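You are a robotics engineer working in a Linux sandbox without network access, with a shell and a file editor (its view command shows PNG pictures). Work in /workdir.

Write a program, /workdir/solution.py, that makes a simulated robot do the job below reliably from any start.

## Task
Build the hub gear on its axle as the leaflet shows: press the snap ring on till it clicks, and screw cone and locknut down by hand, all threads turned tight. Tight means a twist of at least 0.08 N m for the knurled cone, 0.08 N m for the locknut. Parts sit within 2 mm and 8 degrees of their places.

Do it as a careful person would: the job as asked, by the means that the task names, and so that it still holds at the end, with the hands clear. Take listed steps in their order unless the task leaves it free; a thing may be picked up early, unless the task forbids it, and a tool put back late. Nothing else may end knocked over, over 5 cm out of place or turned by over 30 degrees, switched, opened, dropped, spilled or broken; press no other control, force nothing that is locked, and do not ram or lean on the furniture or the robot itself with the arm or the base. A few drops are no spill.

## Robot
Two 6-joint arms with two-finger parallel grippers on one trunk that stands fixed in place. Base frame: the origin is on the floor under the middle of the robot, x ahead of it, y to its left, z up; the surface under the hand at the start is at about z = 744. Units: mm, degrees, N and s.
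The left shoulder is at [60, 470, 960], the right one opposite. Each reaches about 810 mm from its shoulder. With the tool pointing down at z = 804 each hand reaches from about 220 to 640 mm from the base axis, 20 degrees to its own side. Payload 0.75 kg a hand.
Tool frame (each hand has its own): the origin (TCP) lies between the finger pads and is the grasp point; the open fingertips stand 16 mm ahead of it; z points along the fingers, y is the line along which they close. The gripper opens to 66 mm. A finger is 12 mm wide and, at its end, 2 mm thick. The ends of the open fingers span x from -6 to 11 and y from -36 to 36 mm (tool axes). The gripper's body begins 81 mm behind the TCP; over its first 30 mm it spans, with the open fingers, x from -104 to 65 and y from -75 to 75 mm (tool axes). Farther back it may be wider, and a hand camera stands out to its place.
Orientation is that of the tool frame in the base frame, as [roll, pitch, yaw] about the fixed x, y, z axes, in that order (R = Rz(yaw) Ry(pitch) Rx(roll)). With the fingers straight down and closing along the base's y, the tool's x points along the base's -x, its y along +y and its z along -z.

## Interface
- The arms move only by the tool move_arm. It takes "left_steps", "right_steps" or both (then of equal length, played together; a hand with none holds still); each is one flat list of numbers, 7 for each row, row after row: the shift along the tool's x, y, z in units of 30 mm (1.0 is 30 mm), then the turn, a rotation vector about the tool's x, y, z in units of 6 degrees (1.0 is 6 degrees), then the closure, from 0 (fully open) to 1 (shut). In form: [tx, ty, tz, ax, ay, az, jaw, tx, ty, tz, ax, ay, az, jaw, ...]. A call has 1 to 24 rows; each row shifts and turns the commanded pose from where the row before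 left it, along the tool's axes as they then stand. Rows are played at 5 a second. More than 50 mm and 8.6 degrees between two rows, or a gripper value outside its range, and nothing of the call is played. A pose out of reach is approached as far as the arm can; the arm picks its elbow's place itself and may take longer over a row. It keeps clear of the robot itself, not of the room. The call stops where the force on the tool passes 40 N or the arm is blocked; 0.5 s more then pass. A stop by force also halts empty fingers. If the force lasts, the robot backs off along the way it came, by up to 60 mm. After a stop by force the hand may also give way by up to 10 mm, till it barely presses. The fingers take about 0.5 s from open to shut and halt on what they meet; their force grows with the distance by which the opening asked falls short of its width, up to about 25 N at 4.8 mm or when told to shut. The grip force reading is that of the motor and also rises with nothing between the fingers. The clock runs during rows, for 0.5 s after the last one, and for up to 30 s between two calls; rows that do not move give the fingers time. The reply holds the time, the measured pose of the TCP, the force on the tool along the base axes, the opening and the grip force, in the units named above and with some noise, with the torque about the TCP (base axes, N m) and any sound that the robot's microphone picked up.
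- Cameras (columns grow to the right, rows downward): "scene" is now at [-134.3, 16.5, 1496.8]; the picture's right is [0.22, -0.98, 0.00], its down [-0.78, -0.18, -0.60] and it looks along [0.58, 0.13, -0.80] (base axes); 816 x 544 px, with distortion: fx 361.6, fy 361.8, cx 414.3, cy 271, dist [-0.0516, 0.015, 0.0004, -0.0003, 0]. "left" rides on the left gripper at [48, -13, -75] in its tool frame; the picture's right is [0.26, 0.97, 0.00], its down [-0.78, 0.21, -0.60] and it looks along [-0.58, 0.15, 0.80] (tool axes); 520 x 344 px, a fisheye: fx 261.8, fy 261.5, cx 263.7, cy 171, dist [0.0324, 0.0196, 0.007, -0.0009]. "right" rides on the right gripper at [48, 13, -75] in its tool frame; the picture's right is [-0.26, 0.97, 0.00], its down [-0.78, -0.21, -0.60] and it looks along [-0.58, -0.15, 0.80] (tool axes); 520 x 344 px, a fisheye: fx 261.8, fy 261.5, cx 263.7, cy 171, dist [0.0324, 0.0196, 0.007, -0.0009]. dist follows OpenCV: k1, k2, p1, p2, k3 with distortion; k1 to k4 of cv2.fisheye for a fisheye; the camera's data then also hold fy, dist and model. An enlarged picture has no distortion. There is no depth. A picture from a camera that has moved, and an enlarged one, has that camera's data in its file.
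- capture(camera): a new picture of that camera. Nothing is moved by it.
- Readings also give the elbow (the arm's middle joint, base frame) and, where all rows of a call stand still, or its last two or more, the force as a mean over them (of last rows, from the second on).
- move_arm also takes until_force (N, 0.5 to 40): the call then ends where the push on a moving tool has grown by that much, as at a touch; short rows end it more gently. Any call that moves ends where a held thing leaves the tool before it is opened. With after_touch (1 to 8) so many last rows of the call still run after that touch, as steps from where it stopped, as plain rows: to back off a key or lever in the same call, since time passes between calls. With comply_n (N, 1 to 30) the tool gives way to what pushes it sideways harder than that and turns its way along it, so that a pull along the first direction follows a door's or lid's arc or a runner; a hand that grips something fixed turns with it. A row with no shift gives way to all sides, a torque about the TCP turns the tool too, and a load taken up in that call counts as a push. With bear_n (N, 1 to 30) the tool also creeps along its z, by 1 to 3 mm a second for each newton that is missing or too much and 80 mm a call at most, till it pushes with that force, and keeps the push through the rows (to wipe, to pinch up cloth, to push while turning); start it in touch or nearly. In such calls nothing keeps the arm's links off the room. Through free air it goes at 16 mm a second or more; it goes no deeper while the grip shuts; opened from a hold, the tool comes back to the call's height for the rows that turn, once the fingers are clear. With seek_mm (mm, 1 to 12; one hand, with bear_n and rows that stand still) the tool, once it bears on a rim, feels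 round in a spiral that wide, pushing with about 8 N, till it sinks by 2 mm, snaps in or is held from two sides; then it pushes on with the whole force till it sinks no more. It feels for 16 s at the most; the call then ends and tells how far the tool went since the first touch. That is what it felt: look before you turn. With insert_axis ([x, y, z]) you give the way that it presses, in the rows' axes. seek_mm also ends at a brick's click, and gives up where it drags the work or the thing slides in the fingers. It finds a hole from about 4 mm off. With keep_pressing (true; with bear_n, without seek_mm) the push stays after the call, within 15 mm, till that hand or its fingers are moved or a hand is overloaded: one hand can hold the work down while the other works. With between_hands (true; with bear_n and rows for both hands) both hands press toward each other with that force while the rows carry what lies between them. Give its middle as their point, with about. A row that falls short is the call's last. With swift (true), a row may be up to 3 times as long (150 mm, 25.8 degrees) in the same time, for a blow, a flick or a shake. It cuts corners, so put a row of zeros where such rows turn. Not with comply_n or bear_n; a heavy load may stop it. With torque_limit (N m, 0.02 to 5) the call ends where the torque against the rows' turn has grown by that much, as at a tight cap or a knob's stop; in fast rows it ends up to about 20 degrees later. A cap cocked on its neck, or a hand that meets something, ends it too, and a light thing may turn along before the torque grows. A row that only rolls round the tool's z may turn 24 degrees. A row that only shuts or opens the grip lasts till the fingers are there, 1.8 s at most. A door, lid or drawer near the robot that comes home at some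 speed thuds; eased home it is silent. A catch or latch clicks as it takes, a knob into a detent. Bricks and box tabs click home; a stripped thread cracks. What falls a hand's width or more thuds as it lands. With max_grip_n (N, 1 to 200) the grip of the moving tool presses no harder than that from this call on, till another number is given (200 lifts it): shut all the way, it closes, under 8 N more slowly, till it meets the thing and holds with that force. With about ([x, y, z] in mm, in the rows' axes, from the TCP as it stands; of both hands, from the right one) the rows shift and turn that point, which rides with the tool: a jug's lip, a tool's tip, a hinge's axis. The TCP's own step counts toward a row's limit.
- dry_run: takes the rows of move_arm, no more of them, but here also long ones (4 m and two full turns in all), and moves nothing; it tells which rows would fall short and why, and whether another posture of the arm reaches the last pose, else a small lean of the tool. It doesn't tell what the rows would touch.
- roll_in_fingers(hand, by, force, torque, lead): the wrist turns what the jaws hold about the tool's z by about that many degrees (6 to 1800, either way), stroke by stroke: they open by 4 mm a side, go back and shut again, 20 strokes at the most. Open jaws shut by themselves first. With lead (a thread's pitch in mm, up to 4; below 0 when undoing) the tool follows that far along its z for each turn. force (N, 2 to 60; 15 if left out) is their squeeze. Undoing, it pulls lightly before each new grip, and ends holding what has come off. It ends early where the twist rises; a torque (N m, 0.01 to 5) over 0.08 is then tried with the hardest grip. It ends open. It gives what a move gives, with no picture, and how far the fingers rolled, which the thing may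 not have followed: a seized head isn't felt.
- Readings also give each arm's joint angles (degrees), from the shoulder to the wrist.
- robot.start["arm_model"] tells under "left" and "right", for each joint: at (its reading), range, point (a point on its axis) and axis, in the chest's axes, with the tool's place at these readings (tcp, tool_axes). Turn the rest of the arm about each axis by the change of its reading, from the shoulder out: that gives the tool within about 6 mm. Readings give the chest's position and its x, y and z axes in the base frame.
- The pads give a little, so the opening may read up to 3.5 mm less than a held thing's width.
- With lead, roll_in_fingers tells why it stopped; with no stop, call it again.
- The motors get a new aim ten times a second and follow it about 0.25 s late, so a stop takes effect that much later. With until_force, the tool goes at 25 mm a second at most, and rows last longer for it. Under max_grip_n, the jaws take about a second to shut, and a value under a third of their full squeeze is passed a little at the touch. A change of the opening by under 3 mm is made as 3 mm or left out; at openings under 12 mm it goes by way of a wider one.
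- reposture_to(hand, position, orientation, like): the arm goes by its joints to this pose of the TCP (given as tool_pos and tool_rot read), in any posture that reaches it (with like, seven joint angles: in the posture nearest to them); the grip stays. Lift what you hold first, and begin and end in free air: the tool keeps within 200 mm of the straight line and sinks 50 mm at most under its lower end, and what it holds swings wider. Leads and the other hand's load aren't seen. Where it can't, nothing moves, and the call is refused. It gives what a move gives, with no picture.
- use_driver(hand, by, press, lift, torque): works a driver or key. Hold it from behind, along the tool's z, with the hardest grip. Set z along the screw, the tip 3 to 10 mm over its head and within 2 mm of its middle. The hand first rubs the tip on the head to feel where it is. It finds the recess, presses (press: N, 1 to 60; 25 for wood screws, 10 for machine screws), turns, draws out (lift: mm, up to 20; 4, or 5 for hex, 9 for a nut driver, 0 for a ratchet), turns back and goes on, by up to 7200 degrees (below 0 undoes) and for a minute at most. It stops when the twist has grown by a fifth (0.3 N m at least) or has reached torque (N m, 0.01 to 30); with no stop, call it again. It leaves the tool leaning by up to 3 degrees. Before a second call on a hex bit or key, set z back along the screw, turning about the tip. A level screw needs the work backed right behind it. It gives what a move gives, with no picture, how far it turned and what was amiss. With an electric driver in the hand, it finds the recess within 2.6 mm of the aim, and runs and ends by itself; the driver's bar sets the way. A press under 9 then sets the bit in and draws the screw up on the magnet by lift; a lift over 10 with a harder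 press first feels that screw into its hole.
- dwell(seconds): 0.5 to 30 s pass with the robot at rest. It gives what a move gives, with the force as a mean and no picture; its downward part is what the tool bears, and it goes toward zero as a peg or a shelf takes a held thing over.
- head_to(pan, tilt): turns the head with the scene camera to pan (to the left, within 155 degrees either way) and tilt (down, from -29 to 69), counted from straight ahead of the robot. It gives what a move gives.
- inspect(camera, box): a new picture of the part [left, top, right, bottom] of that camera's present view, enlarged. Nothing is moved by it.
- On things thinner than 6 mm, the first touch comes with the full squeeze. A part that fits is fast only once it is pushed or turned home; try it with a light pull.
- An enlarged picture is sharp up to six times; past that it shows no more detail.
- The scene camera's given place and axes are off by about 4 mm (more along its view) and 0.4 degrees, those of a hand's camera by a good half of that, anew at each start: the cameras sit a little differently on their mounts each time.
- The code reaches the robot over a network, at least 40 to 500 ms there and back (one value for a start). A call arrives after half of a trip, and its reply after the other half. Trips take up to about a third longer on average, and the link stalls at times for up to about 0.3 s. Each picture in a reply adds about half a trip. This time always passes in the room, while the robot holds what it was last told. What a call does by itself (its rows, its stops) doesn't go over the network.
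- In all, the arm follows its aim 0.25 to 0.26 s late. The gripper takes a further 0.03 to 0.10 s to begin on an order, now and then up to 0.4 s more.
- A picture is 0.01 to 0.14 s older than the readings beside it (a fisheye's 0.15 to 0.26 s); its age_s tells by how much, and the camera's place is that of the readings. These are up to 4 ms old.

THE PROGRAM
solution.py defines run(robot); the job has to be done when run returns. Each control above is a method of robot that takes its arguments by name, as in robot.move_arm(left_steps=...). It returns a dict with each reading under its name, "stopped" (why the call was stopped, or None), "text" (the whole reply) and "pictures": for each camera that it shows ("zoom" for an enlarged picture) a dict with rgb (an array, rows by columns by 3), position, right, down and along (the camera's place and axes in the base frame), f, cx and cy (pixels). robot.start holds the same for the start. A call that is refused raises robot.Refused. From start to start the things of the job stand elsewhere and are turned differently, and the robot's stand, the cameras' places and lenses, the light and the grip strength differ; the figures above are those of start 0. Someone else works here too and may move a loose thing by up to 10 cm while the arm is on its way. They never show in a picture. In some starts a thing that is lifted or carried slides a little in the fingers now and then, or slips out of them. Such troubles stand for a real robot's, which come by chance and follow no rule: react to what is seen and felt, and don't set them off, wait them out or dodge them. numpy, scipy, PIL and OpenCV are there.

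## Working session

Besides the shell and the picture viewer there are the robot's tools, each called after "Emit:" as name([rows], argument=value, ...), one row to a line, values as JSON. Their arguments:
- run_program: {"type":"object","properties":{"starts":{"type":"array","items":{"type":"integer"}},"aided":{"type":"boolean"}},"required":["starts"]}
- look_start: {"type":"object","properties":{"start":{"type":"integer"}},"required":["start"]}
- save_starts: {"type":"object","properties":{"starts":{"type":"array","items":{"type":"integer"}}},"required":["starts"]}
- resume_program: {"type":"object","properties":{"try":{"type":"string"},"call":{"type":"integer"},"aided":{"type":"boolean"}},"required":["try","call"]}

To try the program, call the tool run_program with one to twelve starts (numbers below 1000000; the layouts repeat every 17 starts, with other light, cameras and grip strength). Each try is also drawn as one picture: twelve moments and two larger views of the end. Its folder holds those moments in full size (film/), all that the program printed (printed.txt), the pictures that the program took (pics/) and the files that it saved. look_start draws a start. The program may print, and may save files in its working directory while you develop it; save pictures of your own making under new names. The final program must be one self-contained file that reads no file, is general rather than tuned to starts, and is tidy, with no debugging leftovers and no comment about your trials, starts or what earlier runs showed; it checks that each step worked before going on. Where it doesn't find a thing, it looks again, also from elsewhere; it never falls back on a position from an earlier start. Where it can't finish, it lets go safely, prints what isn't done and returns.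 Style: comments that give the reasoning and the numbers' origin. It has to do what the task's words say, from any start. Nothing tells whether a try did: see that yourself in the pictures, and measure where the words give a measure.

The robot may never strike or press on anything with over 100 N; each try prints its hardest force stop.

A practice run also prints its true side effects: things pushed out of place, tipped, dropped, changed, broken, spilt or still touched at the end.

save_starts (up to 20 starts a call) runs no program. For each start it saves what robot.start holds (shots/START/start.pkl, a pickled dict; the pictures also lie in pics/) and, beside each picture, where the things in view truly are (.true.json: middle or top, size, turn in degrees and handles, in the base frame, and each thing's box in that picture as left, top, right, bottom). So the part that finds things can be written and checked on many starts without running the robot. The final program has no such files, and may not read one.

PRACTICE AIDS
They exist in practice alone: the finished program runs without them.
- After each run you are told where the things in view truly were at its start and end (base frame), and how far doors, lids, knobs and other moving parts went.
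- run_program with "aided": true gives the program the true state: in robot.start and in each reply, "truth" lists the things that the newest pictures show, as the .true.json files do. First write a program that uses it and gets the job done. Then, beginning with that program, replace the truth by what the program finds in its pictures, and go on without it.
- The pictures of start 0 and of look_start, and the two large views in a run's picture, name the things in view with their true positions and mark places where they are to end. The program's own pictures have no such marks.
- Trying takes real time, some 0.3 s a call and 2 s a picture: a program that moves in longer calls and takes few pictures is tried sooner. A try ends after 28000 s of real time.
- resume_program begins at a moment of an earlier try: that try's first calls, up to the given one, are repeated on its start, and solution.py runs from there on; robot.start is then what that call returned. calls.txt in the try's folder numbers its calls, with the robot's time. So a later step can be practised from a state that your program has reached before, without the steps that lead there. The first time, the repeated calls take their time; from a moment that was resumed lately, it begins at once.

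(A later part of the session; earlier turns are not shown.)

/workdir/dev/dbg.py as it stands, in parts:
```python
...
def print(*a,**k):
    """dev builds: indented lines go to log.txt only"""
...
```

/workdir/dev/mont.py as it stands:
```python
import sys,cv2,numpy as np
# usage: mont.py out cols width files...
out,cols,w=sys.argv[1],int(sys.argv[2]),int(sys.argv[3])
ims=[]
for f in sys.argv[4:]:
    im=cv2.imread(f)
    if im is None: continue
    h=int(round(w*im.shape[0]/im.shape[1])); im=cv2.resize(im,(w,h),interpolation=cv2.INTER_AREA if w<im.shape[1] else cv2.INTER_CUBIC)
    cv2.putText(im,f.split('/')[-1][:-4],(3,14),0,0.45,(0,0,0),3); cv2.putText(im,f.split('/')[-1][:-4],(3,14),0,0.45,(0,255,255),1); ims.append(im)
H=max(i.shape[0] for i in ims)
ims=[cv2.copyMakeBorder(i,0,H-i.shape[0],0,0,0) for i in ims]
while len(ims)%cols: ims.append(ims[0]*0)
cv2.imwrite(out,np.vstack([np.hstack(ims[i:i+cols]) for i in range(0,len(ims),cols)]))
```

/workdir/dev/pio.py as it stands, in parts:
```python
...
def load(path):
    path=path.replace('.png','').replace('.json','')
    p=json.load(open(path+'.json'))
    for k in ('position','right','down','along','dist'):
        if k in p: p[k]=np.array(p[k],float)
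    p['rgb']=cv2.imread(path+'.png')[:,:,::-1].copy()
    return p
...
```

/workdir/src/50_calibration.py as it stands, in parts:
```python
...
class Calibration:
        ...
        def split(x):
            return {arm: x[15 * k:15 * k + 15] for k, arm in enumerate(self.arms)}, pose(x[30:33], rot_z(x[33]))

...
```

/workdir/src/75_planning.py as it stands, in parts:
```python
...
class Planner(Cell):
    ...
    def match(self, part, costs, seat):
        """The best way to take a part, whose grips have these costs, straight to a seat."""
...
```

```bash
cd /workdir && sed -n 1760,2160p solution.py
```

```text
        def search(places):
            for place in places:
                near = examined + [p.kind.middle(p.T) for p in lost if p.T is not None]
                if self.missing() and all(norm((place - other)[:2]) > 11 for other in near) and place[2] < floor + 30:
                    examined.append(place)
                    self.examine(place, floor + np.array([-4, 0, 4]), 14)  # the table, the mat, or a peg

        search(places)
        # The hub is a likely place, as parts are held over it the longest.
        top = max([floor + 30] + [p.T[2, 3] + p.kind.height for p in bench.known() if p.built])
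        if pairs and self.missing():
            self.examine(apply(bench.axle, [0, 0, top - floor]), np.arange(top, top - 22, -2), 32, 3)
        search([place for view, before in pairs for place in strays(view, before, bench)[:4]])
        search(self.sweep())


# ---------------------------------------------------------------------------------------------
# Choosing which hand takes which part, and how.
# ---------------------------------------------------------------------------------------------

RELAY = 3.0  # the cost of laying a part down on its way, to take it anew


class Seat:
    """Where a part belongs: its pose in the frame of its host (None: the axle), the height over
    that at which it meets something to slide onto, and from how high it may be let go."""

    def __init__(self, host, local, mouth=0.0, drop=0.0):
        self.host, self.local, self.mouth, self.drop = host, local, mouth, drop
        self.aside = host is not None and bool(local[:2, 3].any())  # on the hub, but beside the axle
        self.costs = self.lifts = None


class Plan:
    def __init__(self, cost, arm, part, grip, tilt, seat=None, turn=0.0, lift=0.0):
        self.cost, self.arm, self.part, self.grip, self.tilt = cost, arm, part, grip, tilt
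        self.seat, self.turn, self.lift = seat, turn, lift

    @property
    def hold(self):
        return grip_pose(self.part.kind, self.grip, self.tilt)

    @property
    def tool(self):
        return self.part.T @ self.hold


class Planner(Cell):
    def seat_pose(self, seat):
        return (self.bench.axle if seat.host is None else seat.host.T) @ seat.local

    def rate_seat(self, part, seat):
        lifts = np.linspace(0, seat.drop, math.ceil(seat.drop / 1.5) + 1)
        seat.costs, seat.lifts = self.bench.grip_costs(self.arms, part, self.seat_pose(seat), seat.mouth + RUN_UP,
                                                       lifts, 3, 2.5 if seat.mouth else 1)
        if part.kind is PAWL_KIND:
            seat.costs[:, 6:] = seat.costs[:, [0, 1, 0, 1]]
            seat.costs[:, 2 if seat.mouth else 10:] = np.inf
        return seat.costs.min()

    def match(self, part, costs, seat):
        """The best way to take a part, whose grips have these costs, straight to a seat."""
        kind, best = part.kind, Plan(np.inf, None, part, None, None)
        for turn in range(0, 360, kind.turn):
            shift = round(turn / 360 * len(kind.grips))
            total = costs + np.roll(seat.costs, -shift, 1)
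            a, g, t = np.unravel_index(total.argmin(), total.shape)
            if total[a, g, t] < best.cost:
                best = Plan(total[a, g, t], self.arms[a], part, kind.grips[g], TILTS[t], seat, turn,
                            seat.lifts[(g + shift) % len(kind.grips), t])
        return best

    def stopovers(self, part, arms, toppled=False):
        """A few roomy places on the mat that these arms reach well, as seats. A toppled part may
        also be laid on its side there, to face a way from which it can be stood up, or be stood
        up not quite: it rights itself from half of the lean at which it would fall."""
        def badness(spot):
            return 40 / min(spot[1], 30) + sum(max(norm((spot[0] - SHOULDERS[a.side])[:2]) - 470, 0) / 40 for a in arms)

        kind, chosen = part.kind, []
        for point, _ in sorted(self.bench.free_spots(part), key=badness):
            if len(chosen) < 3 + 2 * toppled and all(norm(point - other) > 30 + 20 * toppled for other in chosen):
                chosen.append(point)
        attitudes = [rot_z(yaw) for yaw in range(0, kind.turn, 30 if kind is PAWL_KIND else 60)]
        if toppled and kind is PAWL_KIND:
            attitudes += [R @ rot([lean, 0, 0]) for R in attitudes for lean in (-10, 10)]
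        attitudes += [rot_z(yaw) @ R for R in kind.falls if toppled and R is not ON_HEAD for yaw in range(0, 360, 45)]
        # To turn the driver over, the hand leans so far that it has to let go 10 mm over the mat.
        places = [settled(kind, R, point, point[2] + 10 * (kind is DRIVER and R[2, 2] < 0.9))
                  for point in chosen for R in attitudes]
        seats = [Seat(None, inverse(self.bench.axle) @ place, drop=2.0) for place in places]
        return [seat for seat in seats if self.rate_seat(part, seat) < np.inf]

    def relay(self, part, costs, seat):
        """The first move of the easiest way to a seat over up to three stopovers, with the cost of all of it."""
        ends = [self.arms[c.min((1, 2)).argmin()] for c in (costs, seat.costs)]
        stops, onward = self.stopovers(part, ends, lean_of(part.T) > 45), copy(seat)
        for _ in range(3):
            rests = [self.match(part, stop.costs, onward).cost for stop in stops]
            onward.costs = np.min([seat.costs] + [stop.costs + rest for stop, rest in zip(stops, rests)], 0)
        firsts = [self.match(part, costs, stop) for stop in stops]
        ways = [(first.cost + rest, first) for first, rest in zip(firsts, rests)]
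        return min([(np.inf, None)] + ways, key=lambda way: way[0])

    def make_room(self, part):
        """The move that takes away a neighbour which keeps the hands from a part, or None."""
        others = [p for p in self.bench.known(part) if not p.built]
        for other in sorted(others, key=lambda p: norm((p.T - part.T)[:3, 3]) - p.kind.radius)[:4]:
            place, other.T = other.T, None
            helps = self.bench.grip_costs(self.arms, part, part.T)[0].min() < np.inf
            other.T = place
            costs = self.bench.grip_costs(self.arms, other, place)[0]
            if helps and costs.min() < np.inf:
                stops = self.stopovers(other, [self.arms[costs.min((1, 2)).argmin()]])
                plans = [self.match(other, costs, stop) for stop in stops]
                if plans:
                    return min(plans, key=lambda plan: plan.cost)
        return None

    def choose(self, parts, seats):
        """The next move: the easiest one of the best pairing of parts and seats. Where no one grip
        suits both ends, the move goes to a stopover on the mat."""
        picks = {part: self.bench.grip_costs(self.arms, part, part.T)[0] for part in parts}
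        plans = {(part, seat): self.match(part, picks[part], seat) for part in parts for seat in seats}

        def cost(pair):
            # A part that lies on the hub is in the way of the others, so it goes first.
            urgent = pair[0].T[2, 3] > TABLE + 25
            return min(plans[pair].cost, picks[pair[0]].min() + pair[1].costs.min() + RELAY, 100) - 50 * urgent

        pairings = [list(zip(order, others)) for order in permutations(parts) for others in permutations(seats)]
        part, seat = min(min(pairings, key=lambda pairs: sum(map(cost, pairs))), key=cost)
        best = plans[part, seat]
        if picks[part].min() == np.inf:
            best = self.make_room(part) or best
        elif picks[part].min() + seat.costs.min() + RELAY < best.cost:
            total, first = self.relay(part, picks[part], seat)
            best = first if total < best.cost else best
        if best.cost == np.inf:
            self.forget(part, f"no hand can take the {part.kind.name} to its place")
        return best


# ---------------------------------------------------------------------------------------------
# Picking parts up and putting them in their places. Each arm keeps an error of its own of some
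# tenths of a mm, so the hand that does a job measures both the part and the place with its camera.
# ---------------------------------------------------------------------------------------------

class Fitter(Planner):
    def sight(self, arm, part, T, margin):
        """A close-up of a part at T, with what may hide it."""
        kind = part.kind
        middle = kind.middle(T)
        view = arm.look(middle, math.hypot(kind.radius, kind.height / 2) + margin)
        if view is None:
            raise Trouble(f"the {kind.name} is out of the camera's view")
        hiders = self.bench.hiders(view, middle, kind.radius, self.bench.family(part))
        return view, hiders + ([arm.fingers(0.1)] if part is arm.part else arm.hiders(0.8))

    def see_loose(self, arm, part):
        kind, floor = part.kind, self.bench.axle[2, 3]
        view, hiders = self.sight(arm, part, part.T, 14)
        standing = lean_of(part.T) < 30 and part.T[2, 3] < floor + 16
        if standing:
            T = locate(view, kind, part.T[:3, 3], self.bench.axle, hiders, 8, 3)
            prior = spread(3, 0.2 if kind in SLIM else 3, 6, 0.7 + lean_of(T) / 10)
            T = by_lugs(view, kind, refine([(view, hiders)], kind.shape, T, prior, reaches=(6, 4, 3, 2)).T, hiders)
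        else:
            T = lock_on(view, kind.shape, twists(kind, part.T, 4), 2, hiders, spread(1, 1.5, 3, 0.7))
        score = agreement(view, kind.shape, T, hiders)
        if kind is PIN and lean_of(T) > 75:
            score, T = lying_pin([(view, hiders)], kind.middle(part.T), [kind.middle(part.T)[2] - kind.radius], 12)
            T = T if T[:3, 2] @ part.T[:3, 2] > 0 else T @ pose([0, 0, kind.height], ON_HEAD)
        elif score < 0.62:
            _, merit, other = locate_fallen([(view, hiders)], kind, kind.middle(part.T), [kind.lowest(part.T)], 10,
                                            lambda T: lean_of(T) > 15 or not (standing and kind in SLIM))
            T, score = (other, merit) if merit > score + 0.05 else (T, score)
        if score < 0.42:
            self.forget(part, f"the {kind.name} is not where it was")
        part.T = T

    def see_held(self, arm, needed=True):
        """Measure how the part lies in the fingers; it may have slid. To lay it on the mat, that
        need not succeed."""
        view, hiders = self.sight(arm, arm.part, arm.tool @ arm.held, 6)
        kind, expected = arm.part.kind, arm.tool @ arm.held  # the look has brought fresh readings
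        if arm.width < 3:
            raise Trouble(f"the {kind.name} has slipped out of the hand")
        T = lock_on(view, kind.shape, twists(kind, expected, 3), 1.5, hiders, spread(1, 1.2, 4, 0.6))
        # The flat ends of a pawl tend to square up to the pads.
        pads, line, ends = apply(arm.tool, PADS), arm.tool[:3, 1], expected[:3, 0]
        starts = [expected] + [turned(expected, np.cross(ends, line) / (ends @ line) / DEG, pads)] * bool(
            kind is PAWL_KIND and 0.8 < abs(ends @ line) < 0.995)
        # Between the pads it can sink and swing about the line along which they close.
        swung = [turned(guess, angle * line, pads)
                 for start in starts for guess in twists(kind, start, 8, 1.2) for angle in (0, -5, 5, -10, 10)]
        rivals = [lock_on(view, kind.shape, [shifted(guess, -sunk * UP) for guess in swung], 2.5, hiders,
                          spread(1.5, 2.5, 4, 1.2)) for sunk in (0, 3, 6, 9)]
        T = likeliest(view, kind.shape, T, rivals, hiders)
        score = agreement(view, kind.shape, T, hiders)
        if score > 0.3:
            arm.held = inverse(arm.tool) @ T
        elif needed:
            raise Trouble(f"the {kind.name} does not lie in the hand as it should")

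    def see_stand(self, arm):
        axle = self.bench.axle
        view = arm.look(apply(axle, [[x, y, 0] for x, y in rectangle(32, 32)] + [[0, 0, AXLE_TOP]]), 4)
        if view is None:
            return axle
        hiders = [(p.kind.shape, p.T, 0.7) for p in self.bench.known() if p.built] + arm.hiders(1.5)
        T = lock_on(view, AXLE, [axle], 4, hiders, spread(1, 0.22, 0.3, 0.6))
        return T if agreement(view, AXLE, T, hiders) > 0.45 else axle

    def see_built(self, arm, part, turns=True):
        """Measure a part that sits on the axle, with all that it bears: it has some play there and
        may have turned. A far turn is believed only if it fits clearly better, and none at all
        without `turns`."""
        kind, shape = part.kind, Shape()
        for member in self.bench.family(part):
            shape.add(member.kind.shape, inverse(part.T) @ member.T)
        view, hiders = self.sight(arm, part, part.T, 4)
        expected = pose(self.seat_pose(part.seat)[:3, 3], rot_z(yaw_of(part.T)))
        prior = spread(1, 0.3, 3 if turns else 0.1, 0.5)
        T, other = (lock_on(view, shape, twists(kind, expected, span, step), 3, hiders, prior, expected)
                    for span, step in ((8 * turns, 1), (90 * turns, 1.3)))
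        if evidence(view, shape, other, hiders) > evidence(view, shape, T, hiders) + 20:
            T = other
        self.bench.move(part, T)
        return T

    def see_host(self, arm, seat):
        if not seat.mouth:
            return self.bench.axle
        if seat.host is None:
            return self.see_stand(arm)
        # A held ball ring hides all that would show how the gear ring is turned.
        return self.see_built(arm, seat.host, arm.part.kind is not BALL_RING)

    def see_over(self, arm, part, T, span, twist=9):
        """The pose of a part that is expected at T or up to a span higher, or None if it is not seen."""
        kind = part.kind
        view, hiders = self.sight(arm, part, shifted(T, span / 2 * UP), 3 + span / 2)
        guesses = [shifted(guess, z * UP) for guess in twists(kind, T, twist) for z in np.arange(0, span + 1, 2)]
        seen = lock_on(view, kind.shape, guesses, 3, hiders, spread(0.7, 2, 4, 3), T)
        score = agreement(view, kind.shape, seen, hiders)
        # Seen from above, an empty hole looks somewhat like a pin's end.
        return seen if score > (0.62 if kind is PIN else 0.45) else None

    def way_in(self, arm, goal, width):
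        """The line along which the hand, with what it holds, best comes down to a pose."""
        lines, costs = zip(*arm.slants(goal))
        steps = np.array([[height * line for height in (7, 14, RUN_UP)] for line in lines])
        clear = self.bench.clearance(apply(goal, arm.outline(width)) + steps[:, :, None]).min(1)
        return lines[np.argmin(costs + 6 / np.clip(clear, 0.1, 6))]

    def hover(self, plan):
        """Go over a part with the fingers as far out of the camera's way as there is room for."""
        kind = plan.part.kind
        T = shifted(plan.tool, max(RUN_UP, kind.height - kind.tip + 20) * UP)
        widths = np.linspace(OPENING, opening_for(plan.grip.width), 8)
        self.take(plan.arm)
        self.travel(plan.arm, T, max(widths, key=lambda w: min(self.bench.clearance(apply(T, hand_points(w))), 7)))

    def grasp(self, plan):
        """Come down over a part with open fingers and shut them on it. For a part that lies flat on
        the mat, they go on till they touch that."""
        arm, part, width = plan.arm, plan.part, plan.grip.width
        grounded = apply(plan.tool, hand_points(width))[:, 2].min() < self.bench.axle[2, 3] + 0.5
        allowed = 2.5 if grounded else min(1.8, (part.kind.height - part.kind.tip) / 3)
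        for leniency in (1, 1, 1.3, 1.6):
            arm.opening = opening_for(width)
            arm.approach(plan.tool, PADS, self.way_in(arm, plan.tool, arm.opening), 1.5 * grounded)
            miss = apply(arm.tool, PADS) - apply(plan.tool, PADS)
            if norm(miss[:2]) < 2 * leniency and -3 * leniency < miss[2] < allowed * leniency:
                arm.send([], 0, rest=1)
                break
            arm.go([arm.q] + arm.line(shifted(plan.tool, RUN_UP * UP), arm.tool, 6))
        # The pads give, so the opening reads about 1 mm less than the part is wide.
        if abs(arm.width + 1 - width) > 2:
            arm.go([arm.q], opening_for(width), rest=3)
            arm.rise(30)
            raise Trouble(f"the fingers did not get hold of the {part.kind.name}")
        arm.held = inverse(arm.tool) @ part.T
        arm.held[1, 3] -= apply(arm.held, [*plan.grip.point, part.kind.tip])[1]

    def pick(self, plan):
        """Take a loose part. The close look may call for another grip, and that for another look.
        Returns the plan as it was carried out, or None if the part lies so otherwise that it fails."""
        part, kind = plan.part, plan.part.kind
        for firmness in (1, 2, 4, 8):
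            self.hover(plan)
            before, tool = plan, plan.tool
            self.see_loose(plan.arm, part)
            # A round part's yaw is arbitrary, so the grips are compared by where they put the hand.
            turn = unlikeness(part.T @ grip_poses(kind), tool)
            other = np.array([0.6 * (arm is not plan.arm) + np.minimum(25 * turn, 0.6) for arm in self.arms])
            plan = self.match(part, self.bench.grip_costs(self.arms, part, part.T)[0] + firmness * other, plan.seat)
            if plan.cost > before.cost + 4 + firmness:
                return None
            change = pose_step(plan.tool, tool)
            if plan.arm is before.arm and norm(change[3:]) < 25 and norm(change[:3]) < 10:
                break
        else:
            return None
        self.grasp(plan)
        plan.arm.part, part.T = part, None
        plan.arm.rise(25, rest=2)
        self.see_held(plan.arm)
        plan.grip = kind.grips[kind.grips.index(plan.grip) % 2] if plan.grip.slope else plan.grip
        return plan

    def aim(self, plan, host=None):
        """The tool pose that has the held part in its seat. One that has tipped far in the fingers
        can only be set down on the mat, as it hangs."""
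        kind, seat, askew = plan.part.kind, plan.seat, plan.hold @ plan.arm.held
        T = (self.seat_pose(seat) if host is None else host @ seat.local) @ pose(rotation=rot_z(plan.turn))
        if lean_of(askew) > 14 and seat.mouth:
            raise Trouble(f"the {kind.name} has tipped in the fingers")
        spun = T @ pose(rotation=rot_z(yaw_of(askew)))
        if not seat.mouth:
            T = settled(kind, (T @ askew if lean_of(askew) > 14 else spun)[:3, :3], kind.middle(T), kind.lowest(T))
        elif kind.turn < 10:
            T = spun
        return T @ inverse(plan.arm.held)

    def sink(self, arm, goal, point, lag, beyond):
        """Go straight down to a pose, aiming so far beyond it. The soft arm pushes with about 1.3 N for
        each mm that it falls behind, so it gives up at a lag. Returns by how much it misses the pose."""
        miss = apply(arm.tool, point) - apply(goal, point)
        height = miss[2]
        while True:
            step = min(lag - max(miss[2] - height, 0), max(miss[2] + 0.3, height + beyond), 4.5)
            if step < 1:
                return miss
            arm.shift(-step * UP)
            height, miss = height - step, apply(arm.tool, point) - apply(goal, point)

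    def insert(self, plan):
        """Bring the held part into its seat; where it lands on the rim, look again and try again.
        Returns the pose of the seat."""
        arm, seat, name = plan.arm, plan.seat, plan.part.kind.name
        lift = plan.lift * bool(seat.mouth)  # on the mat, the fingers may as well touch
        # Parts that go beside the axle first come down a little farther from it.
        away = 4 * unit((self.seat_pose(seat) - self.bench.axle)[:3, 3] * [1, 1, 0]) * seat.aside
        self.travel(arm, shifted(self.aim(plan), (seat.mouth + RUN_UP) * UP + away))
        # If two tries at the place as it is seen miss, the next ones go round it.
        offsets = [0 * UP] * 2 + [polar(r, 144 * k + 40 * r) for r in (0.8, 1.5) for k in range(5)]
        for attempt, offset in enumerate(offsets):
            self.see_held(arm, seat.mouth > 0)
            host = self.see_host(arm, seat)
            goal, point, leeway = self.aim(plan, host), arm.held[:3, 3], attempt / 8
            entry = shifted(goal, max(seat.mouth, lift + 1) * UP)
            off = arm.approach(shifted(entry, offset), point, self.way_in(arm, entry, arm.width), 1.0)
            # Far off, a push would only bear on the rim and shove the host about. And a part that is to
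            # be let go over the mouth is not pushed at all, for the fingers would slide on the host.
            hanging = lift > seat.mouth - 2.9 and (apply(arm.tool, point) - apply(goal, point))[2] < lift + 1.5
            lag = 0 if seat.mouth and (hanging or off > 1.4 + leeway) else 4.5 + attempt // 4 * 1.5
            miss = self.sink(arm, shifted(goal, lift * UP), point, lag, 0 if lift or seat.aside else 2.5)
            if not seat.mouth and miss[2] < 3 + plan.lift + attempt:
                return host @ seat.local
            # A part that is let go before it has entered has to hang right over its place.
            guided = miss[2] + lift < seat.mouth - 2.2
            if seat.mouth and miss[2] < 1.6 + leeway and (guided or norm(miss[:2]) < 0.8 + leeway):
                # If it has met a rim, it may have been pushed up through the fingers instead.
                self.see_held(arm)
                if (arm.tool @ arm.held)[2, 3] < apply(arm.tool, point)[2] + 1.5:
                    return host @ seat.local
            arm.go([arm.q] + arm.line(shifted(goal, (seat.mouth + RUN_UP) * UP), arm.tool, 6), rest=2)
        raise Trouble(f"the {name} does not go into its place")

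    def let_go(self, arm, width):
        """Take the push off, open a little and rise."""
        arm.go([arm.q], rest=0)
        arm.send([], opening_for(width, 3), rest=1)
        arm.part = None
        arm.rise(30, rest=2)

    def sits(self, T, place):
        """The tolerance is 2 mm; sideways, the play of the part's host adds to it, and nothing can sit
        too low. A part that leans by more than the pictures' error has caught on a rim."""
        return norm((T - place)[:2, 3]) < 2.6 and -3 < (T - place)[2, 3] < 1.9 and lean_of(T) < 3.6

    def put(self, plan):
        """Set the held part down and see whether it sits. One that does not stays a loose part."""
        arm, part, seat = plan.arm, plan.part, plan.seat
        place = self.insert(plan)
        T = arm.tool @ arm.held
        if seat.mouth:
            part.T = pose(place[:3, 3], rot_z(yaw_of(T)))
        else:
            R = rot_z(yaw_of(T)) if lean_of(T) < 18 else T[:3, :3]
            part.T = settled(part.kind, R, part.kind.middle(T), self.bench.axle[2, 3])
        self.let_go(arm, plan.grip.width)
        if not seat.mouth:
            return
        low = shifted(part.T, -2 * UP)
        for again in range(2):
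            arm = again and self.visit(part.kind.middle(part.T), 140, [arm.camera[:3, 3]]) or arm
            seen = self.see_over(arm, part, low, min(seat.mouth, 8) + 2)
            if seen is not None and seat.aside:
```

```bash
cd /workdir && sed -n 2160,2435p solution.py
```

```text
            if seen is not None and seat.aside:
                part.T = seen
                place = self.see_built(arm, seat.host) @ seat.local  # the push may have turned the host
            if seen is not None and self.sits(seen, place):
                part.T, part.seat = pose(place[:3, 3], rot_z(yaw_of(seen))), seat
                return
        part.T = seen
        if seen is None:
            raise Trouble(f"the {part.kind.name} is not seen in its place")


# ---------------------------------------------------------------------------------------------
# Turning, pressing and screwing parts that sit on the axle.
# ---------------------------------------------------------------------------------------------

PITCH = 1.0
THREADS = {CONE: 98.0, NUT: 107.0}  # the heights at which they come to bear
# The twist is read from the wrist's motor, whose friction adds up to 0.1 N m; 0.08 are asked for.
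TIGHT = 0.19


class Fastener(Fitter):
    def stroke(self, plan, angle, push=0.0):
        """Swing the gripped part about its axis and let go. With a push it is on a thread, and goes
        in steps. Tells whether it came tight: the twist has to last over three further small steps,
        which add 0.1 N m, or to be twice as high."""
        arm, start, axis = plan.arm, plan.arm.tool, plan.part.T[:3, 3]
        done, strained = 0.0, 0
        while 0 < strained < 4 or not strained and done < abs(angle) - 1:
            step = 5 if strained else min(abs(angle) - done, 15 if push else 360)
            angles = np.sign(angle) * np.linspace(done, done + step, math.ceil(step / 7.6) + 1)[1:]
            feed = bool(push) * PITCH / 360 * UP
            path = [arm.readings_for(shifted(turned(start, a * UP, axis), a * feed)) for a in angles]
            arm.send([arm.lead(arm.bearing_down(q, PADS, push)) for q in path], rest=0 if push else 1)
            done, strained = done + step, (strained + 1 + (arm.twist > 2 * TIGHT)) * (push and arm.twist > TIGHT)
        turn = wrap(yaw_of(arm.tool @ arm.held) - yaw_of(plan.part.T))
        self.bench.move(plan.part, plan.part.T @ pose(rotation=rot_z(turn)))
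        self.let_go(arm, plan.grip.width)
        return strained >= 4

    def plan_stroke(self, part, angle, lift=0):
        """The grip for the longest easy stroke, up to an angle, on a part that sits on the axle."""
        kind = part.kind
        costs = worst = self.bench.grip_costs(self.arms, part, part.T, RUN_UP, (lift,), gap=4, care=0.5)[0]
        rolls = np.array([joints(arm.side, part.T @ grip_poses(kind))[..., 5] for arm in self.arms])
        step, best = math.copysign(360 / len(kind.grips), angle), None
        for k in range(1, math.ceil(angle / step - 0.01) + 1):
            worst = np.maximum(worst, np.roll(costs, -k * int(np.sign(angle)), 1))
            # The wrist stays well off its stop at half a turn, which would feel like a tight thread.
            worst = np.where(np.abs(rolls - k * step) < 152, worst, np.inf)
            a, g, t = np.unravel_index(worst.argmin(), worst.shape)
            if best and worst[a, g, t] > costs.min() + 1.5:
                break
            best = Plan(worst[a, g, t], self.arms[a], part, kind.grips[g], TILTS[t], turn=step * min(k, angle / step))
        if best.cost == np.inf:
            raise Trouble(f"no hand can reach the {kind.name}")
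        return best

    def due_yaw(self, part):
        """The nearest yaw at which a built part stands as the leaflet draws it."""
        return yaw_of(part.T) - wrap(yaw_of(part.T) - yaw_of(self.seat_pose(part.seat)), part.kind.turn)

    def turn(self, part, yaw):
        """Turn a part that sits on the axle to a yaw."""
        for _ in range(6):
            if abs(wrap(yaw - yaw_of(part.T))) < 3.5:
                return
            plan = self.plan_stroke(part, wrap(yaw - yaw_of(part.T)))
            self.hover(plan)
            self.see_built(plan.arm, part)
            self.grasp(plan)
            self.stroke(plan, plan.turn)
            self.see_built(plan.arm, part)

    def see_on_axle(self, arm, part, low, twist=9):
        """Measure a part that is expected up to 6 mm over a pose. If it is not seen from another
        side either, it has come off and must be searched for."""
        seen = self.see_over(arm, part, low, 6, twist)
        if seen is None:
            other = self.visit(low[:3, 3], 140, [arm.camera[:3, 3]]) or arm
            if self.see_over(other, part, low, 6, twist) is None:
                part.T = part.seat = None
            raise Trouble(f"the {part.kind.name} is not seen on the axle")
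        return seen

    def clicked(self):
        return any(sound in arm.heard for arm in self.arms for sound in ("snap", "click"))

    def press_home(self, ring):
        """Push the snap ring down with both fingertips till it clicks; that takes about 21 N."""
        plan = self.plan_stroke(ring, 6, lift=4)
        arm, T = plan.arm, self.seat_pose(ring.seat)
        for _ in range(3):
            if self.clicked():
                return
            self.hover(plan)
            seen = self.see_on_axle(arm, ring, shifted(T, -2 * UP))
            # The lower corners of the fingertips go on the wire's crest, clear of the driver's wall.
            corners, R = PADS + [np.clip(plan.tilt / 2, -5, 5), 0, 0], plan.tool[:3, :3]
            goal = pose(seen[:3, 3] + (SNAP_RING.height + 0.2) * UP - R @ corners, R)
            arm.opening = 37
            arm.approach(goal, corners, self.way_in(arm, goal, arm.opening))
            touch = arm.q
            for force in range(4, 33, 4):
                arm.send([arm.lead(arm.bearing_down(touch, corners, force))], rest=2)
                if self.clicked():
                    break
            arm.go([arm.q])
            arm.rise(30)
        if not self.clicked():
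            raise Trouble("the snap ring does not click")

    def see_on_thread(self, arm, part):
        """Measure how far down a threaded part is. Returns how far it has still to go."""
        home = self.bench.axle[2, 3] + THREADS[part.kind]
        low = pose([*self.bench.axle[:2, 3], max(home - 1, part.T[2, 3] - 3)], part.T[:3, :3])
        seen = self.see_on_axle(arm, part, low, 30)
        part.T = pose(seen[:3, 3], rot_z(yaw_of(seen)))
        return seen[2, 3] - home

    def screw_down(self, part):
        """Run a threaded part down clockwise, stroke by stroke, till it is tight at its height. That
        is measured to about 0.5 mm; if it seems higher, the part has to be tight for a second grip too."""
        kind, turns, tight = part.kind, 0.0, False
        while turns < 16:
            plan = self.plan_stroke(part, -300)
            self.hover(plan)
            self.see_on_thread(plan.arm, part)
            self.grasp(plan)
            before, tight = tight, self.stroke(plan, plan.turn, push=2.0)
            turns -= plan.turn / 360
            if tight and self.see_on_thread(plan.arm, part) < (1.8 if before else 0.7):
                return
        raise Trouble(f"the {kind.name} does not come tight")


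# ---------------------------------------------------------------------------------------------
# The job, in the leaflet's order.
# ---------------------------------------------------------------------------------------------

class Job(Fastener):
    def top(self, kind):
        return [p for p in self.bench.parts if p.kind is kind and p.built][-1]

    def on_axle(self, height, mouth=AXLE_TOP, drop=2.0):
        """A seat around the axle, turned as the leaflet draws it."""
        return [Seat(None, pose([0, 0, height], rot_z(-90)), mouth - height, drop)]

    def on(self, kind, point, mouth, drop, yaws=(0,)):
        """Seats at a point of a built part, repeated at these angles about its axis."""
        return [Seat(self.top(kind), pose(rotation=rot_z(yaw)) @ pose(point), mouth, drop) for yaw in yaws]

    def steps(self):
        """Each kind of part with its seats; heights were measured on the kit."""
        yield CAGE, self.on_axle(29, 53, 4)
        yield CARRIER, self.on_axle(35, SUN_TOP)
        yield PIN, self.on(CARRIER, [0, PIN_CIRCLE, 3], 7, 3, (0, 120, 240))
        yield PLANET, self.on(CARRIER, [0, PIN_CIRCLE, 10], 13, 4, (0, 120, 240))
        yield GEAR_RING, self.on_axle(45)
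        yield PAWL_KIND, self.on(GEAR_RING, [0, POCKET_RADIUS, 17], 5, 1, (0, 180))
        yield CLUTCH, self.on_axle(62)
        yield BALL_RING, self.on(GEAR_RING, [0, 0, 17], 13, 2)
        yield CAGE, self.on(BALL_RING, [0, 0, 16], 5, 3)
        yield DRIVER, self.on_axle(76)
        yield DUST_RING, self.on(DRIVER, [0, 0, 12], 10, 2)
        yield SPROCKET, self.on(DRIVER, [0, 0, 15], 7, 2)
        # The last three come to rest short of their places: on the catch, and on the thread's start.
        yield SNAP_RING, self.on(DRIVER, [0, 0, 20], 2.2, 1.5)
        yield CONE, self.on_axle(104)
        yield NUT, self.on_axle(113, drop=0)

    def ease(self, part, seat):
        """The hand can hardly reach over the axle into the carrier's far hole, so the carrier is
        turned by a third, which leaves it standing as before."""
        host, start = seat.host, seat.host.T
        yaws, costs = [self.due_yaw(host) + third for third in (-120, 120)], []
        for yaw in yaws:
            self.bench.move(host, pose(start[:3, 3], rot_z(yaw)))
            costs.append(self.rate_seat(part, seat))
        self.bench.move(host, start)
        self.turn(host, yaws[np.argmin(costs)])
        self.rate_seat(part, seat)

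    def fill(self, kind, seats):
        """Get one more part into one of these free seats, or a step nearer to it."""
        parts = [p for p in self.bench.known() if p.kind is kind and not p.built]
        if not parts:
            raise Trouble(f"no {kind.name} is to be seen")
        for part, seat in product(parts, seats):
            if self.sits(part.T, self.seat_pose(seat)):
                part.seat = seat
                return
        costs = [self.rate_seat(parts[0], seat) for seat in seats]
        if kind in (PIN, PLANET) and min(costs) > 5:
            self.ease(parts[0], seats[np.argmin(costs)])
        plan = self.pick(self.choose(parts, seats))
        if plan is not None:
            self.put(plan)

    def lay_down(self, arm):
        """Put what the hand holds on a free place of the mat, as level as the hand can hold it there."""
        part = arm.part
        turn = unlikeness(grip_poses(part.kind), inverse(arm.held))
        costs = np.array([np.where((other is arm) & (turn < 0.5), 60 * turn, np.inf) for other in self.arms])
        plans = [self.match(part, costs, seat) for seat in self.stopovers(part, [arm], bool(part.kind.falls))]
        plans = sorted((plan for plan in plans if plan.cost < np.inf), key=lambda plan: plan.cost)
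        if not plans:
            raise Trouble(f"there is no place to lay the {part.kind.name} down")
        self.put(plans[0])

    def caught(self, arm):
        """Whether a hand is fast on the axle: its part has jammed there, or has slipped out so that
        the fingers have shut on the axle itself."""
        pads = apply(inverse(self.bench.axle) @ arm.tool, PADS)
        narrow = arm.width < min(grip.width for grip in arm.part.kind.grips) - 4
        return norm(pads[:2]) < 12 and pads[2] < AXLE_TOP and (narrow or "force" in arm.stop)

    def free_hands(self):
        for arm in self.arms:
            arm.send([], rest=2)
            if arm.part is not None and self.caught(arm):
                arm.part = None
            if arm.part is not None and arm.width > 3:
                self.lay_down(arm)
            if arm.part is None and arm.opening == 0:
                self.let_go(arm, arm.width)
            arm.part = None
            self.travel(arm, self.raised(arm, arm.wanted))
            arm.jump(self.raised(arm, arm.wanted, CRUISE + 20))
            self.park(arm)

    def finish(self, part):
        """What is left to do when the last part of a step is in its seat."""
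        if part.kind in (PLANET, PAWL_KIND):
            self.turn(part.seat.host, self.due_yaw(part.seat.host))
        elif part.kind is SNAP_RING:
            self.press_home(part)
        elif part.kind in THREADS:
            self.screw_down(part)

    def build(self, kind, seats):
        """One step of the leaflet. After any trouble, the hands are freed and the bench is looked over."""
        troubles = 0  # in a row
        for arm in self.arms:
            arm.heard = ""
        for _ in range(14 + 6 * len(seats)):
            try:
                if troubles:
                    self.free_hands()
                    self.survey()
                free = [seat for seat in seats if all(p.seat is not seat for p in self.bench.parts)]
                if not free:
                    return self.finish(self.top(kind))
                self.fill(kind, free)
                troubles = 0
            except (Trouble, self.robot.Refused) as trouble:
                print(f"Trouble: {trouble}.")
                troubles += 1
                if troubles == 8:
                    break
        raise Trouble(f"the {kind.name} could not be fitted")


def run(robot):
    job = Job(robot)
    try:
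        job.start()
        for kind, seats in job.steps():
            job.build(kind, seats)
        print("Done: the hub is built, the snap ring has clicked, and cone and locknut are tight.")
    except (Trouble, robot.Refused) as trouble:
        print(f"Not done: {trouble}, so this and all later steps of the leaflet are left.")
    try:
        job.free_hands()
    except (Trouble, robot.Refused) as trouble:
        print(f"Not done: the hands are not back at rest, since {trouble}.")
```

```bash
cd /workdir && tail -n 45 runs/059_start86/calls.txt | cut -c1-260; ls runs/059_start86/pics | tail -8; ls runs/059_start86/pics | wc -l; grep -il "click\|snap" runs/059_*/calls.txt
```

```text
1537 2567.2 s move_arm
1538 2568.4 s move_arm
1539 2569.7 s move_arm
1540 2571.8 s move_arm
1541 2577.9 s move_arm
1542 2581.4 s move_arm
1543 2582.6 s move_arm
1544 2583.1 s inspect
1545 2585.3 s move_arm
1546 2586.6 s move_arm
1547 2587.8 s move_arm
1548 2588.9 s move_arm
1549 2590.1 s move_arm
1550 2591.6 s move_arm
1551 2592.9 s move_arm
1552 2594.3 s move_arm
1553 2595.7 s move_arm
1554 2597.1 s move_arm
1555 2598.5 s move_arm
1556 2599.8 s move_arm
1557 2601.2 s move_arm
1558 2602.6 s move_arm
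1559 2603.9 s move_arm
1560 2605.2 s move_arm
1561 2606.6 s move_arm
1562 2608.0 s move_arm
1563 2609.6 s move_arm
1564 2610.9 s move_arm
1565 2612.3 s move_arm
1566 2613.6 s move_arm
1567 2614.9 s move_arm
1568 2616.0 s move_arm
1569 2617.2 s move_arm
1570 2618.8 s move_arm
1571 2620.9 s move_arm
1572 2622.1 s move_arm
1573 2622.4 s inspect
1574 2624.2 s move_arm
1575 2626.6 s move_arm
1576 2627.7 s reposture_to
1577 2629.0 s move_arm
1578 2631.5 s move_arm
1579 2632.8 s reposture_to
1580 2638.5 s move_arm
1581 2640.1 s move_arm
981_zoom.json
981_zoom.png
986_zoom.json
986_zoom.png
988_zoom.json
988_zoom.png
995_zoom.json
995_zoom.png
430
```

```bash
cd /workdir && python3 - <<'E'
import glob,os,re
fs=[]
for d in sorted(glob.glob('runs/059_start*')):
    p=sorted(glob.glob(d+'/pics/*_zoom.png'),key=lambda s:int(re.match(r'\d+',os.path.basename(s)).group()))
    fs.append(p[-1]); print(p[-1])
open('/tmp/last.txt','w').write(' '.join(fs))
E
python3 dev/mont.py m0.jpg 4 380 $(cat /tmp/last.txt)
```

```text
runs/059_start86/pics/1644_zoom.png
runs/059_start87/pics/1799_zoom.png
runs/059_start88/pics/1967_zoom.png
runs/059_start89/pics/1577_zoom.png
runs/059_start91/pics/1753_zoom.png
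runs/059_start92/pics/2038_zoom.png
runs/059_start93/pics/1503_zoom.png
runs/059_start94/pics/1466_zoom.png
runs/059_start95/pics/1432_zoom.png
runs/059_start96/pics/1596_zoom.png
runs/059_start97/pics/1465_zoom.png
runs/059_start98/pics/1451_zoom.png
```

View /workdir/m0.jpg

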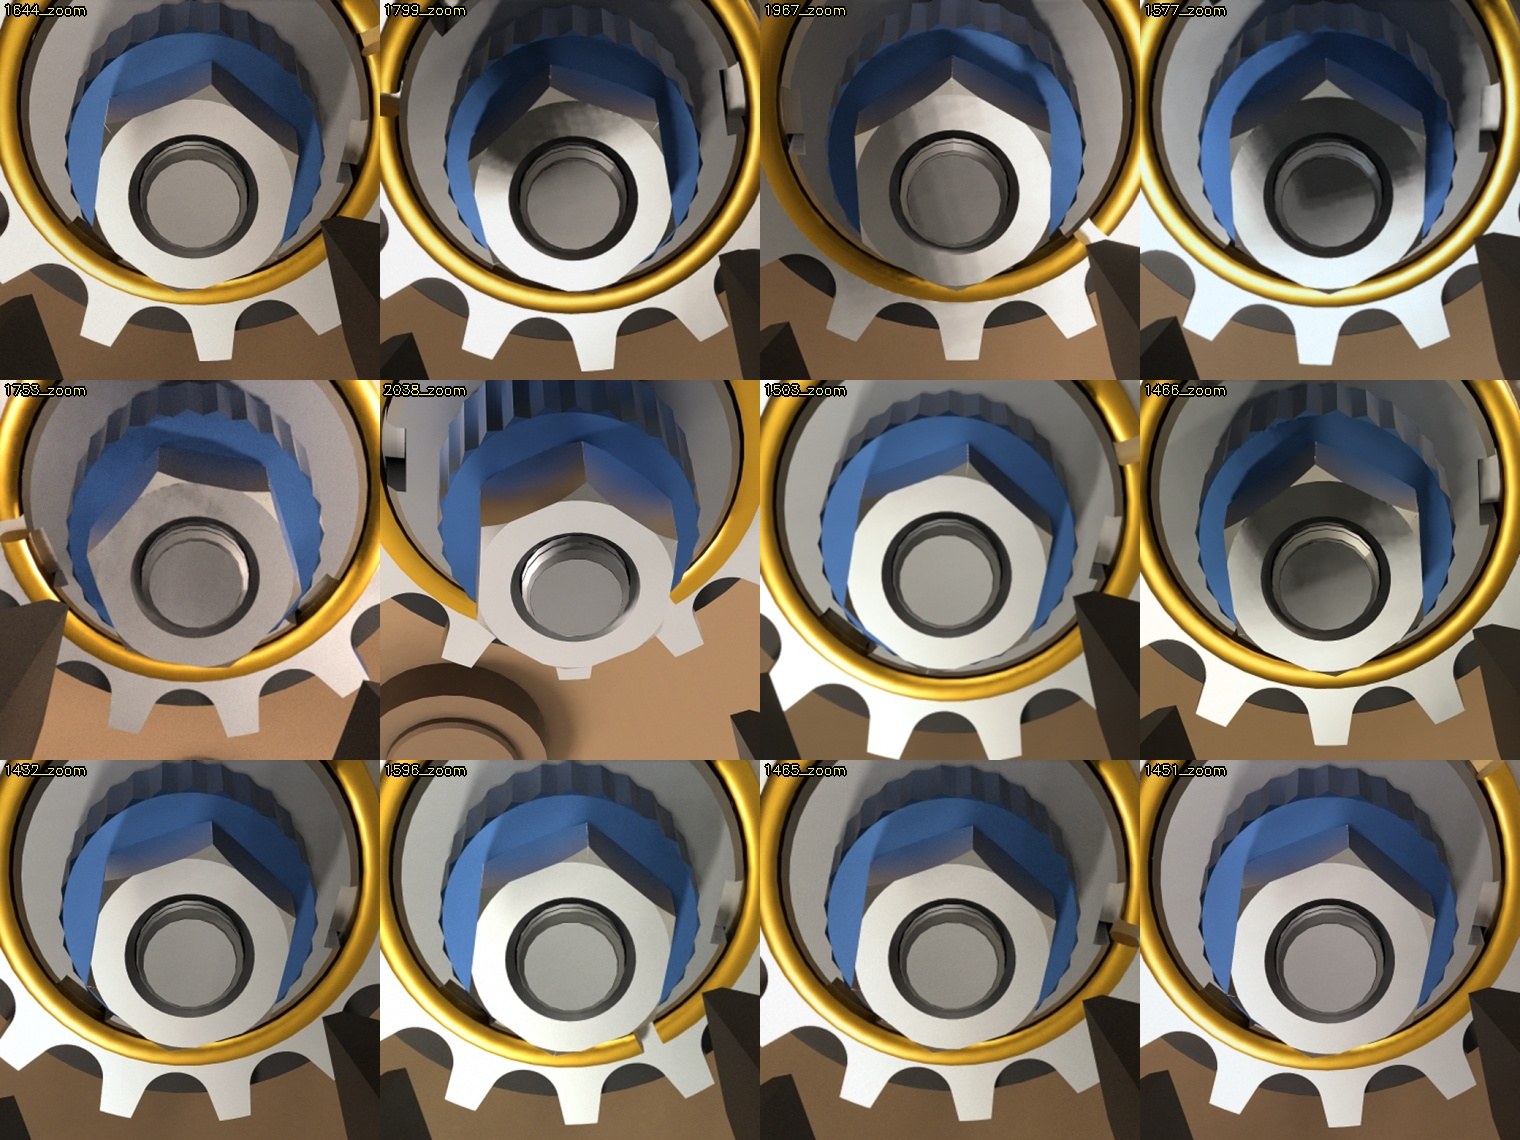

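```bash
cd /workdir && python3 - <<'E'
import glob,json
for f in sorted(glob.glob('shots/*/pics/*scene*.true.json'))[:17]:
    d=json.load(open(f))
    L=d if isinstance(d,list) else d.get('things',d)
    for t in L:
        if 'locknut' in str(t.get('name','')): print(f.split('/')[1],{k:v for k,v in t.items() if k!='box'})
E
tail -n 30 runs/058_start76/log.txt | cut -c1-220; grep -n "dbg" src/85_fastening.py
```

```text
  stroke locknut right by -240 tilt -4 cost 1.6
    check locknut score 0.79 [ 0.02  0.04  2.94 -0.11 -1.1  -0.29]
    approach [1.4 0.9 1.4] [-0.7 -0.6  0.3] [-0.3  0.5  0.7] [-1.2 -0.1  1.1] elbow 81 [-0.02  0.14  1.  ] 0.9
    shut: miss [-0.73 -0.9   1.1 ] 
    shut: width 16.2 of 17
    twists 0.11 0.1 0.05 0.09 0.09 0.12 0.08 0.08 0.07 0.08 0.12 0.07 0.08 0.08 0.1 0.08 w 16.2  [ 0.25  0.17 -0.57]
    left 3.4 turns 4.0 tight False
  stroke locknut right by -240 tilt -4 cost 1.6
    check locknut score 0.79 [ 0.13 -0.21  1.87 -0.17 -1.03  0.17]
    approach [-0.3  0.9 -0.4] [0.5 1.  0.4] [ 0.4 -0.5  1.3] [ 0.4 -0.3  0.4] elbow 80 [-0.02  0.14  1.  ] 0.8
    shut: miss [0.49 0.11 0.35] 
    shut: width 16.2 of 17
    twists 0.03 0.03 0.1 0.07 0.08 0.07 0.05 0.08 0.12 0.1 0.09 0.06 0.05 0.09 0.06 0.06 w 16.2  [-1.44  0.71 -0.53]
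    left 2.2 turns 4.7 tight False
  stroke locknut right by -240 tilt 2 cost 1.7
    check locknut score 0.77 [ 0.   -0.05  2.21 -0.29 -0.79 -0.06]
    approach [-1.1  2.2 -0.1] [-0.7 -1.   0.9] [ 0.8 -0.3  1.1] [0.2 0.1 0.2] elbow 74 [-0.03  0.14  1.  ] 0.8
    shut: miss [0.11 0.23 0.15] 
    shut: width 16.2 of 17
    twists 0.04 0.1 0.11 0.06 0.02 0.08 0.04 0.04 0.02 0.06 0.05 0.07 0.02 0.08 0.04 0.1 w 16.2  [ 0.03 -0.55 -0.42]
    left 1.4 turns 5.3 tight False
  stroke locknut right by -240 tilt -4 cost 1.6
    check locknut score 0.75 [ 0.03 -0.16  2.13 -0.25 -0.81 -0.51]
    approach [-0.5  0.9  3.1] [-0.1  0.5  0.2] [0.7 0.1 0.6] [ 0.   0.2 -0.5] elbow 80 [-0.01  0.14  1.  ] 0.8
    shut: miss [-0.09  0.13 -0.45] 
    shut: width 16.2 of 17
    twists 0.08 0.04 0.05 0.05 0.01 0.07 0.08 0.08 0.07 0.1 0.1 0.12 0.1 0.08 0.15 0.22 0.26 0.57 w 16.7  [-1.01  0.78 -0.83]
    left 1.1 turns 6.0 tight True
    check locknut score 0.92 [-0.03  0.41  1.23  0.41 -0.19  4.57]
Done: the hub is built, the snap ring has clicked, and cone and locknut are tight.
18:        twists = []  #dbg
26:            twists.append(arm.twist)  #dbg
27:        print('    twists', *np.round(twists, 2), 'w', arm.width, arm.heard, (apply(arm.tool, PADS) - apply(start, PADS)))  #dbg
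49:        print(f'  stroke {kind.name} {best.arm.side} by {best.turn:.0f} tilt {best.tilt} cost {best.cost:.1f}')  #dbg
99:                print('    press', force, apply(arm.tool, corners) - apply(goal, corners), arm.reply[arm.side + '_ft_force'], arm.heard)  #dbg
123:            left = part.T[2, 3] - self.bench.axle[2, 3] - THREADS[kind]  #dbg
127:            print(f'    left {left:.1f} turns {turns:.1f} tight {tight}')  #dbg
```

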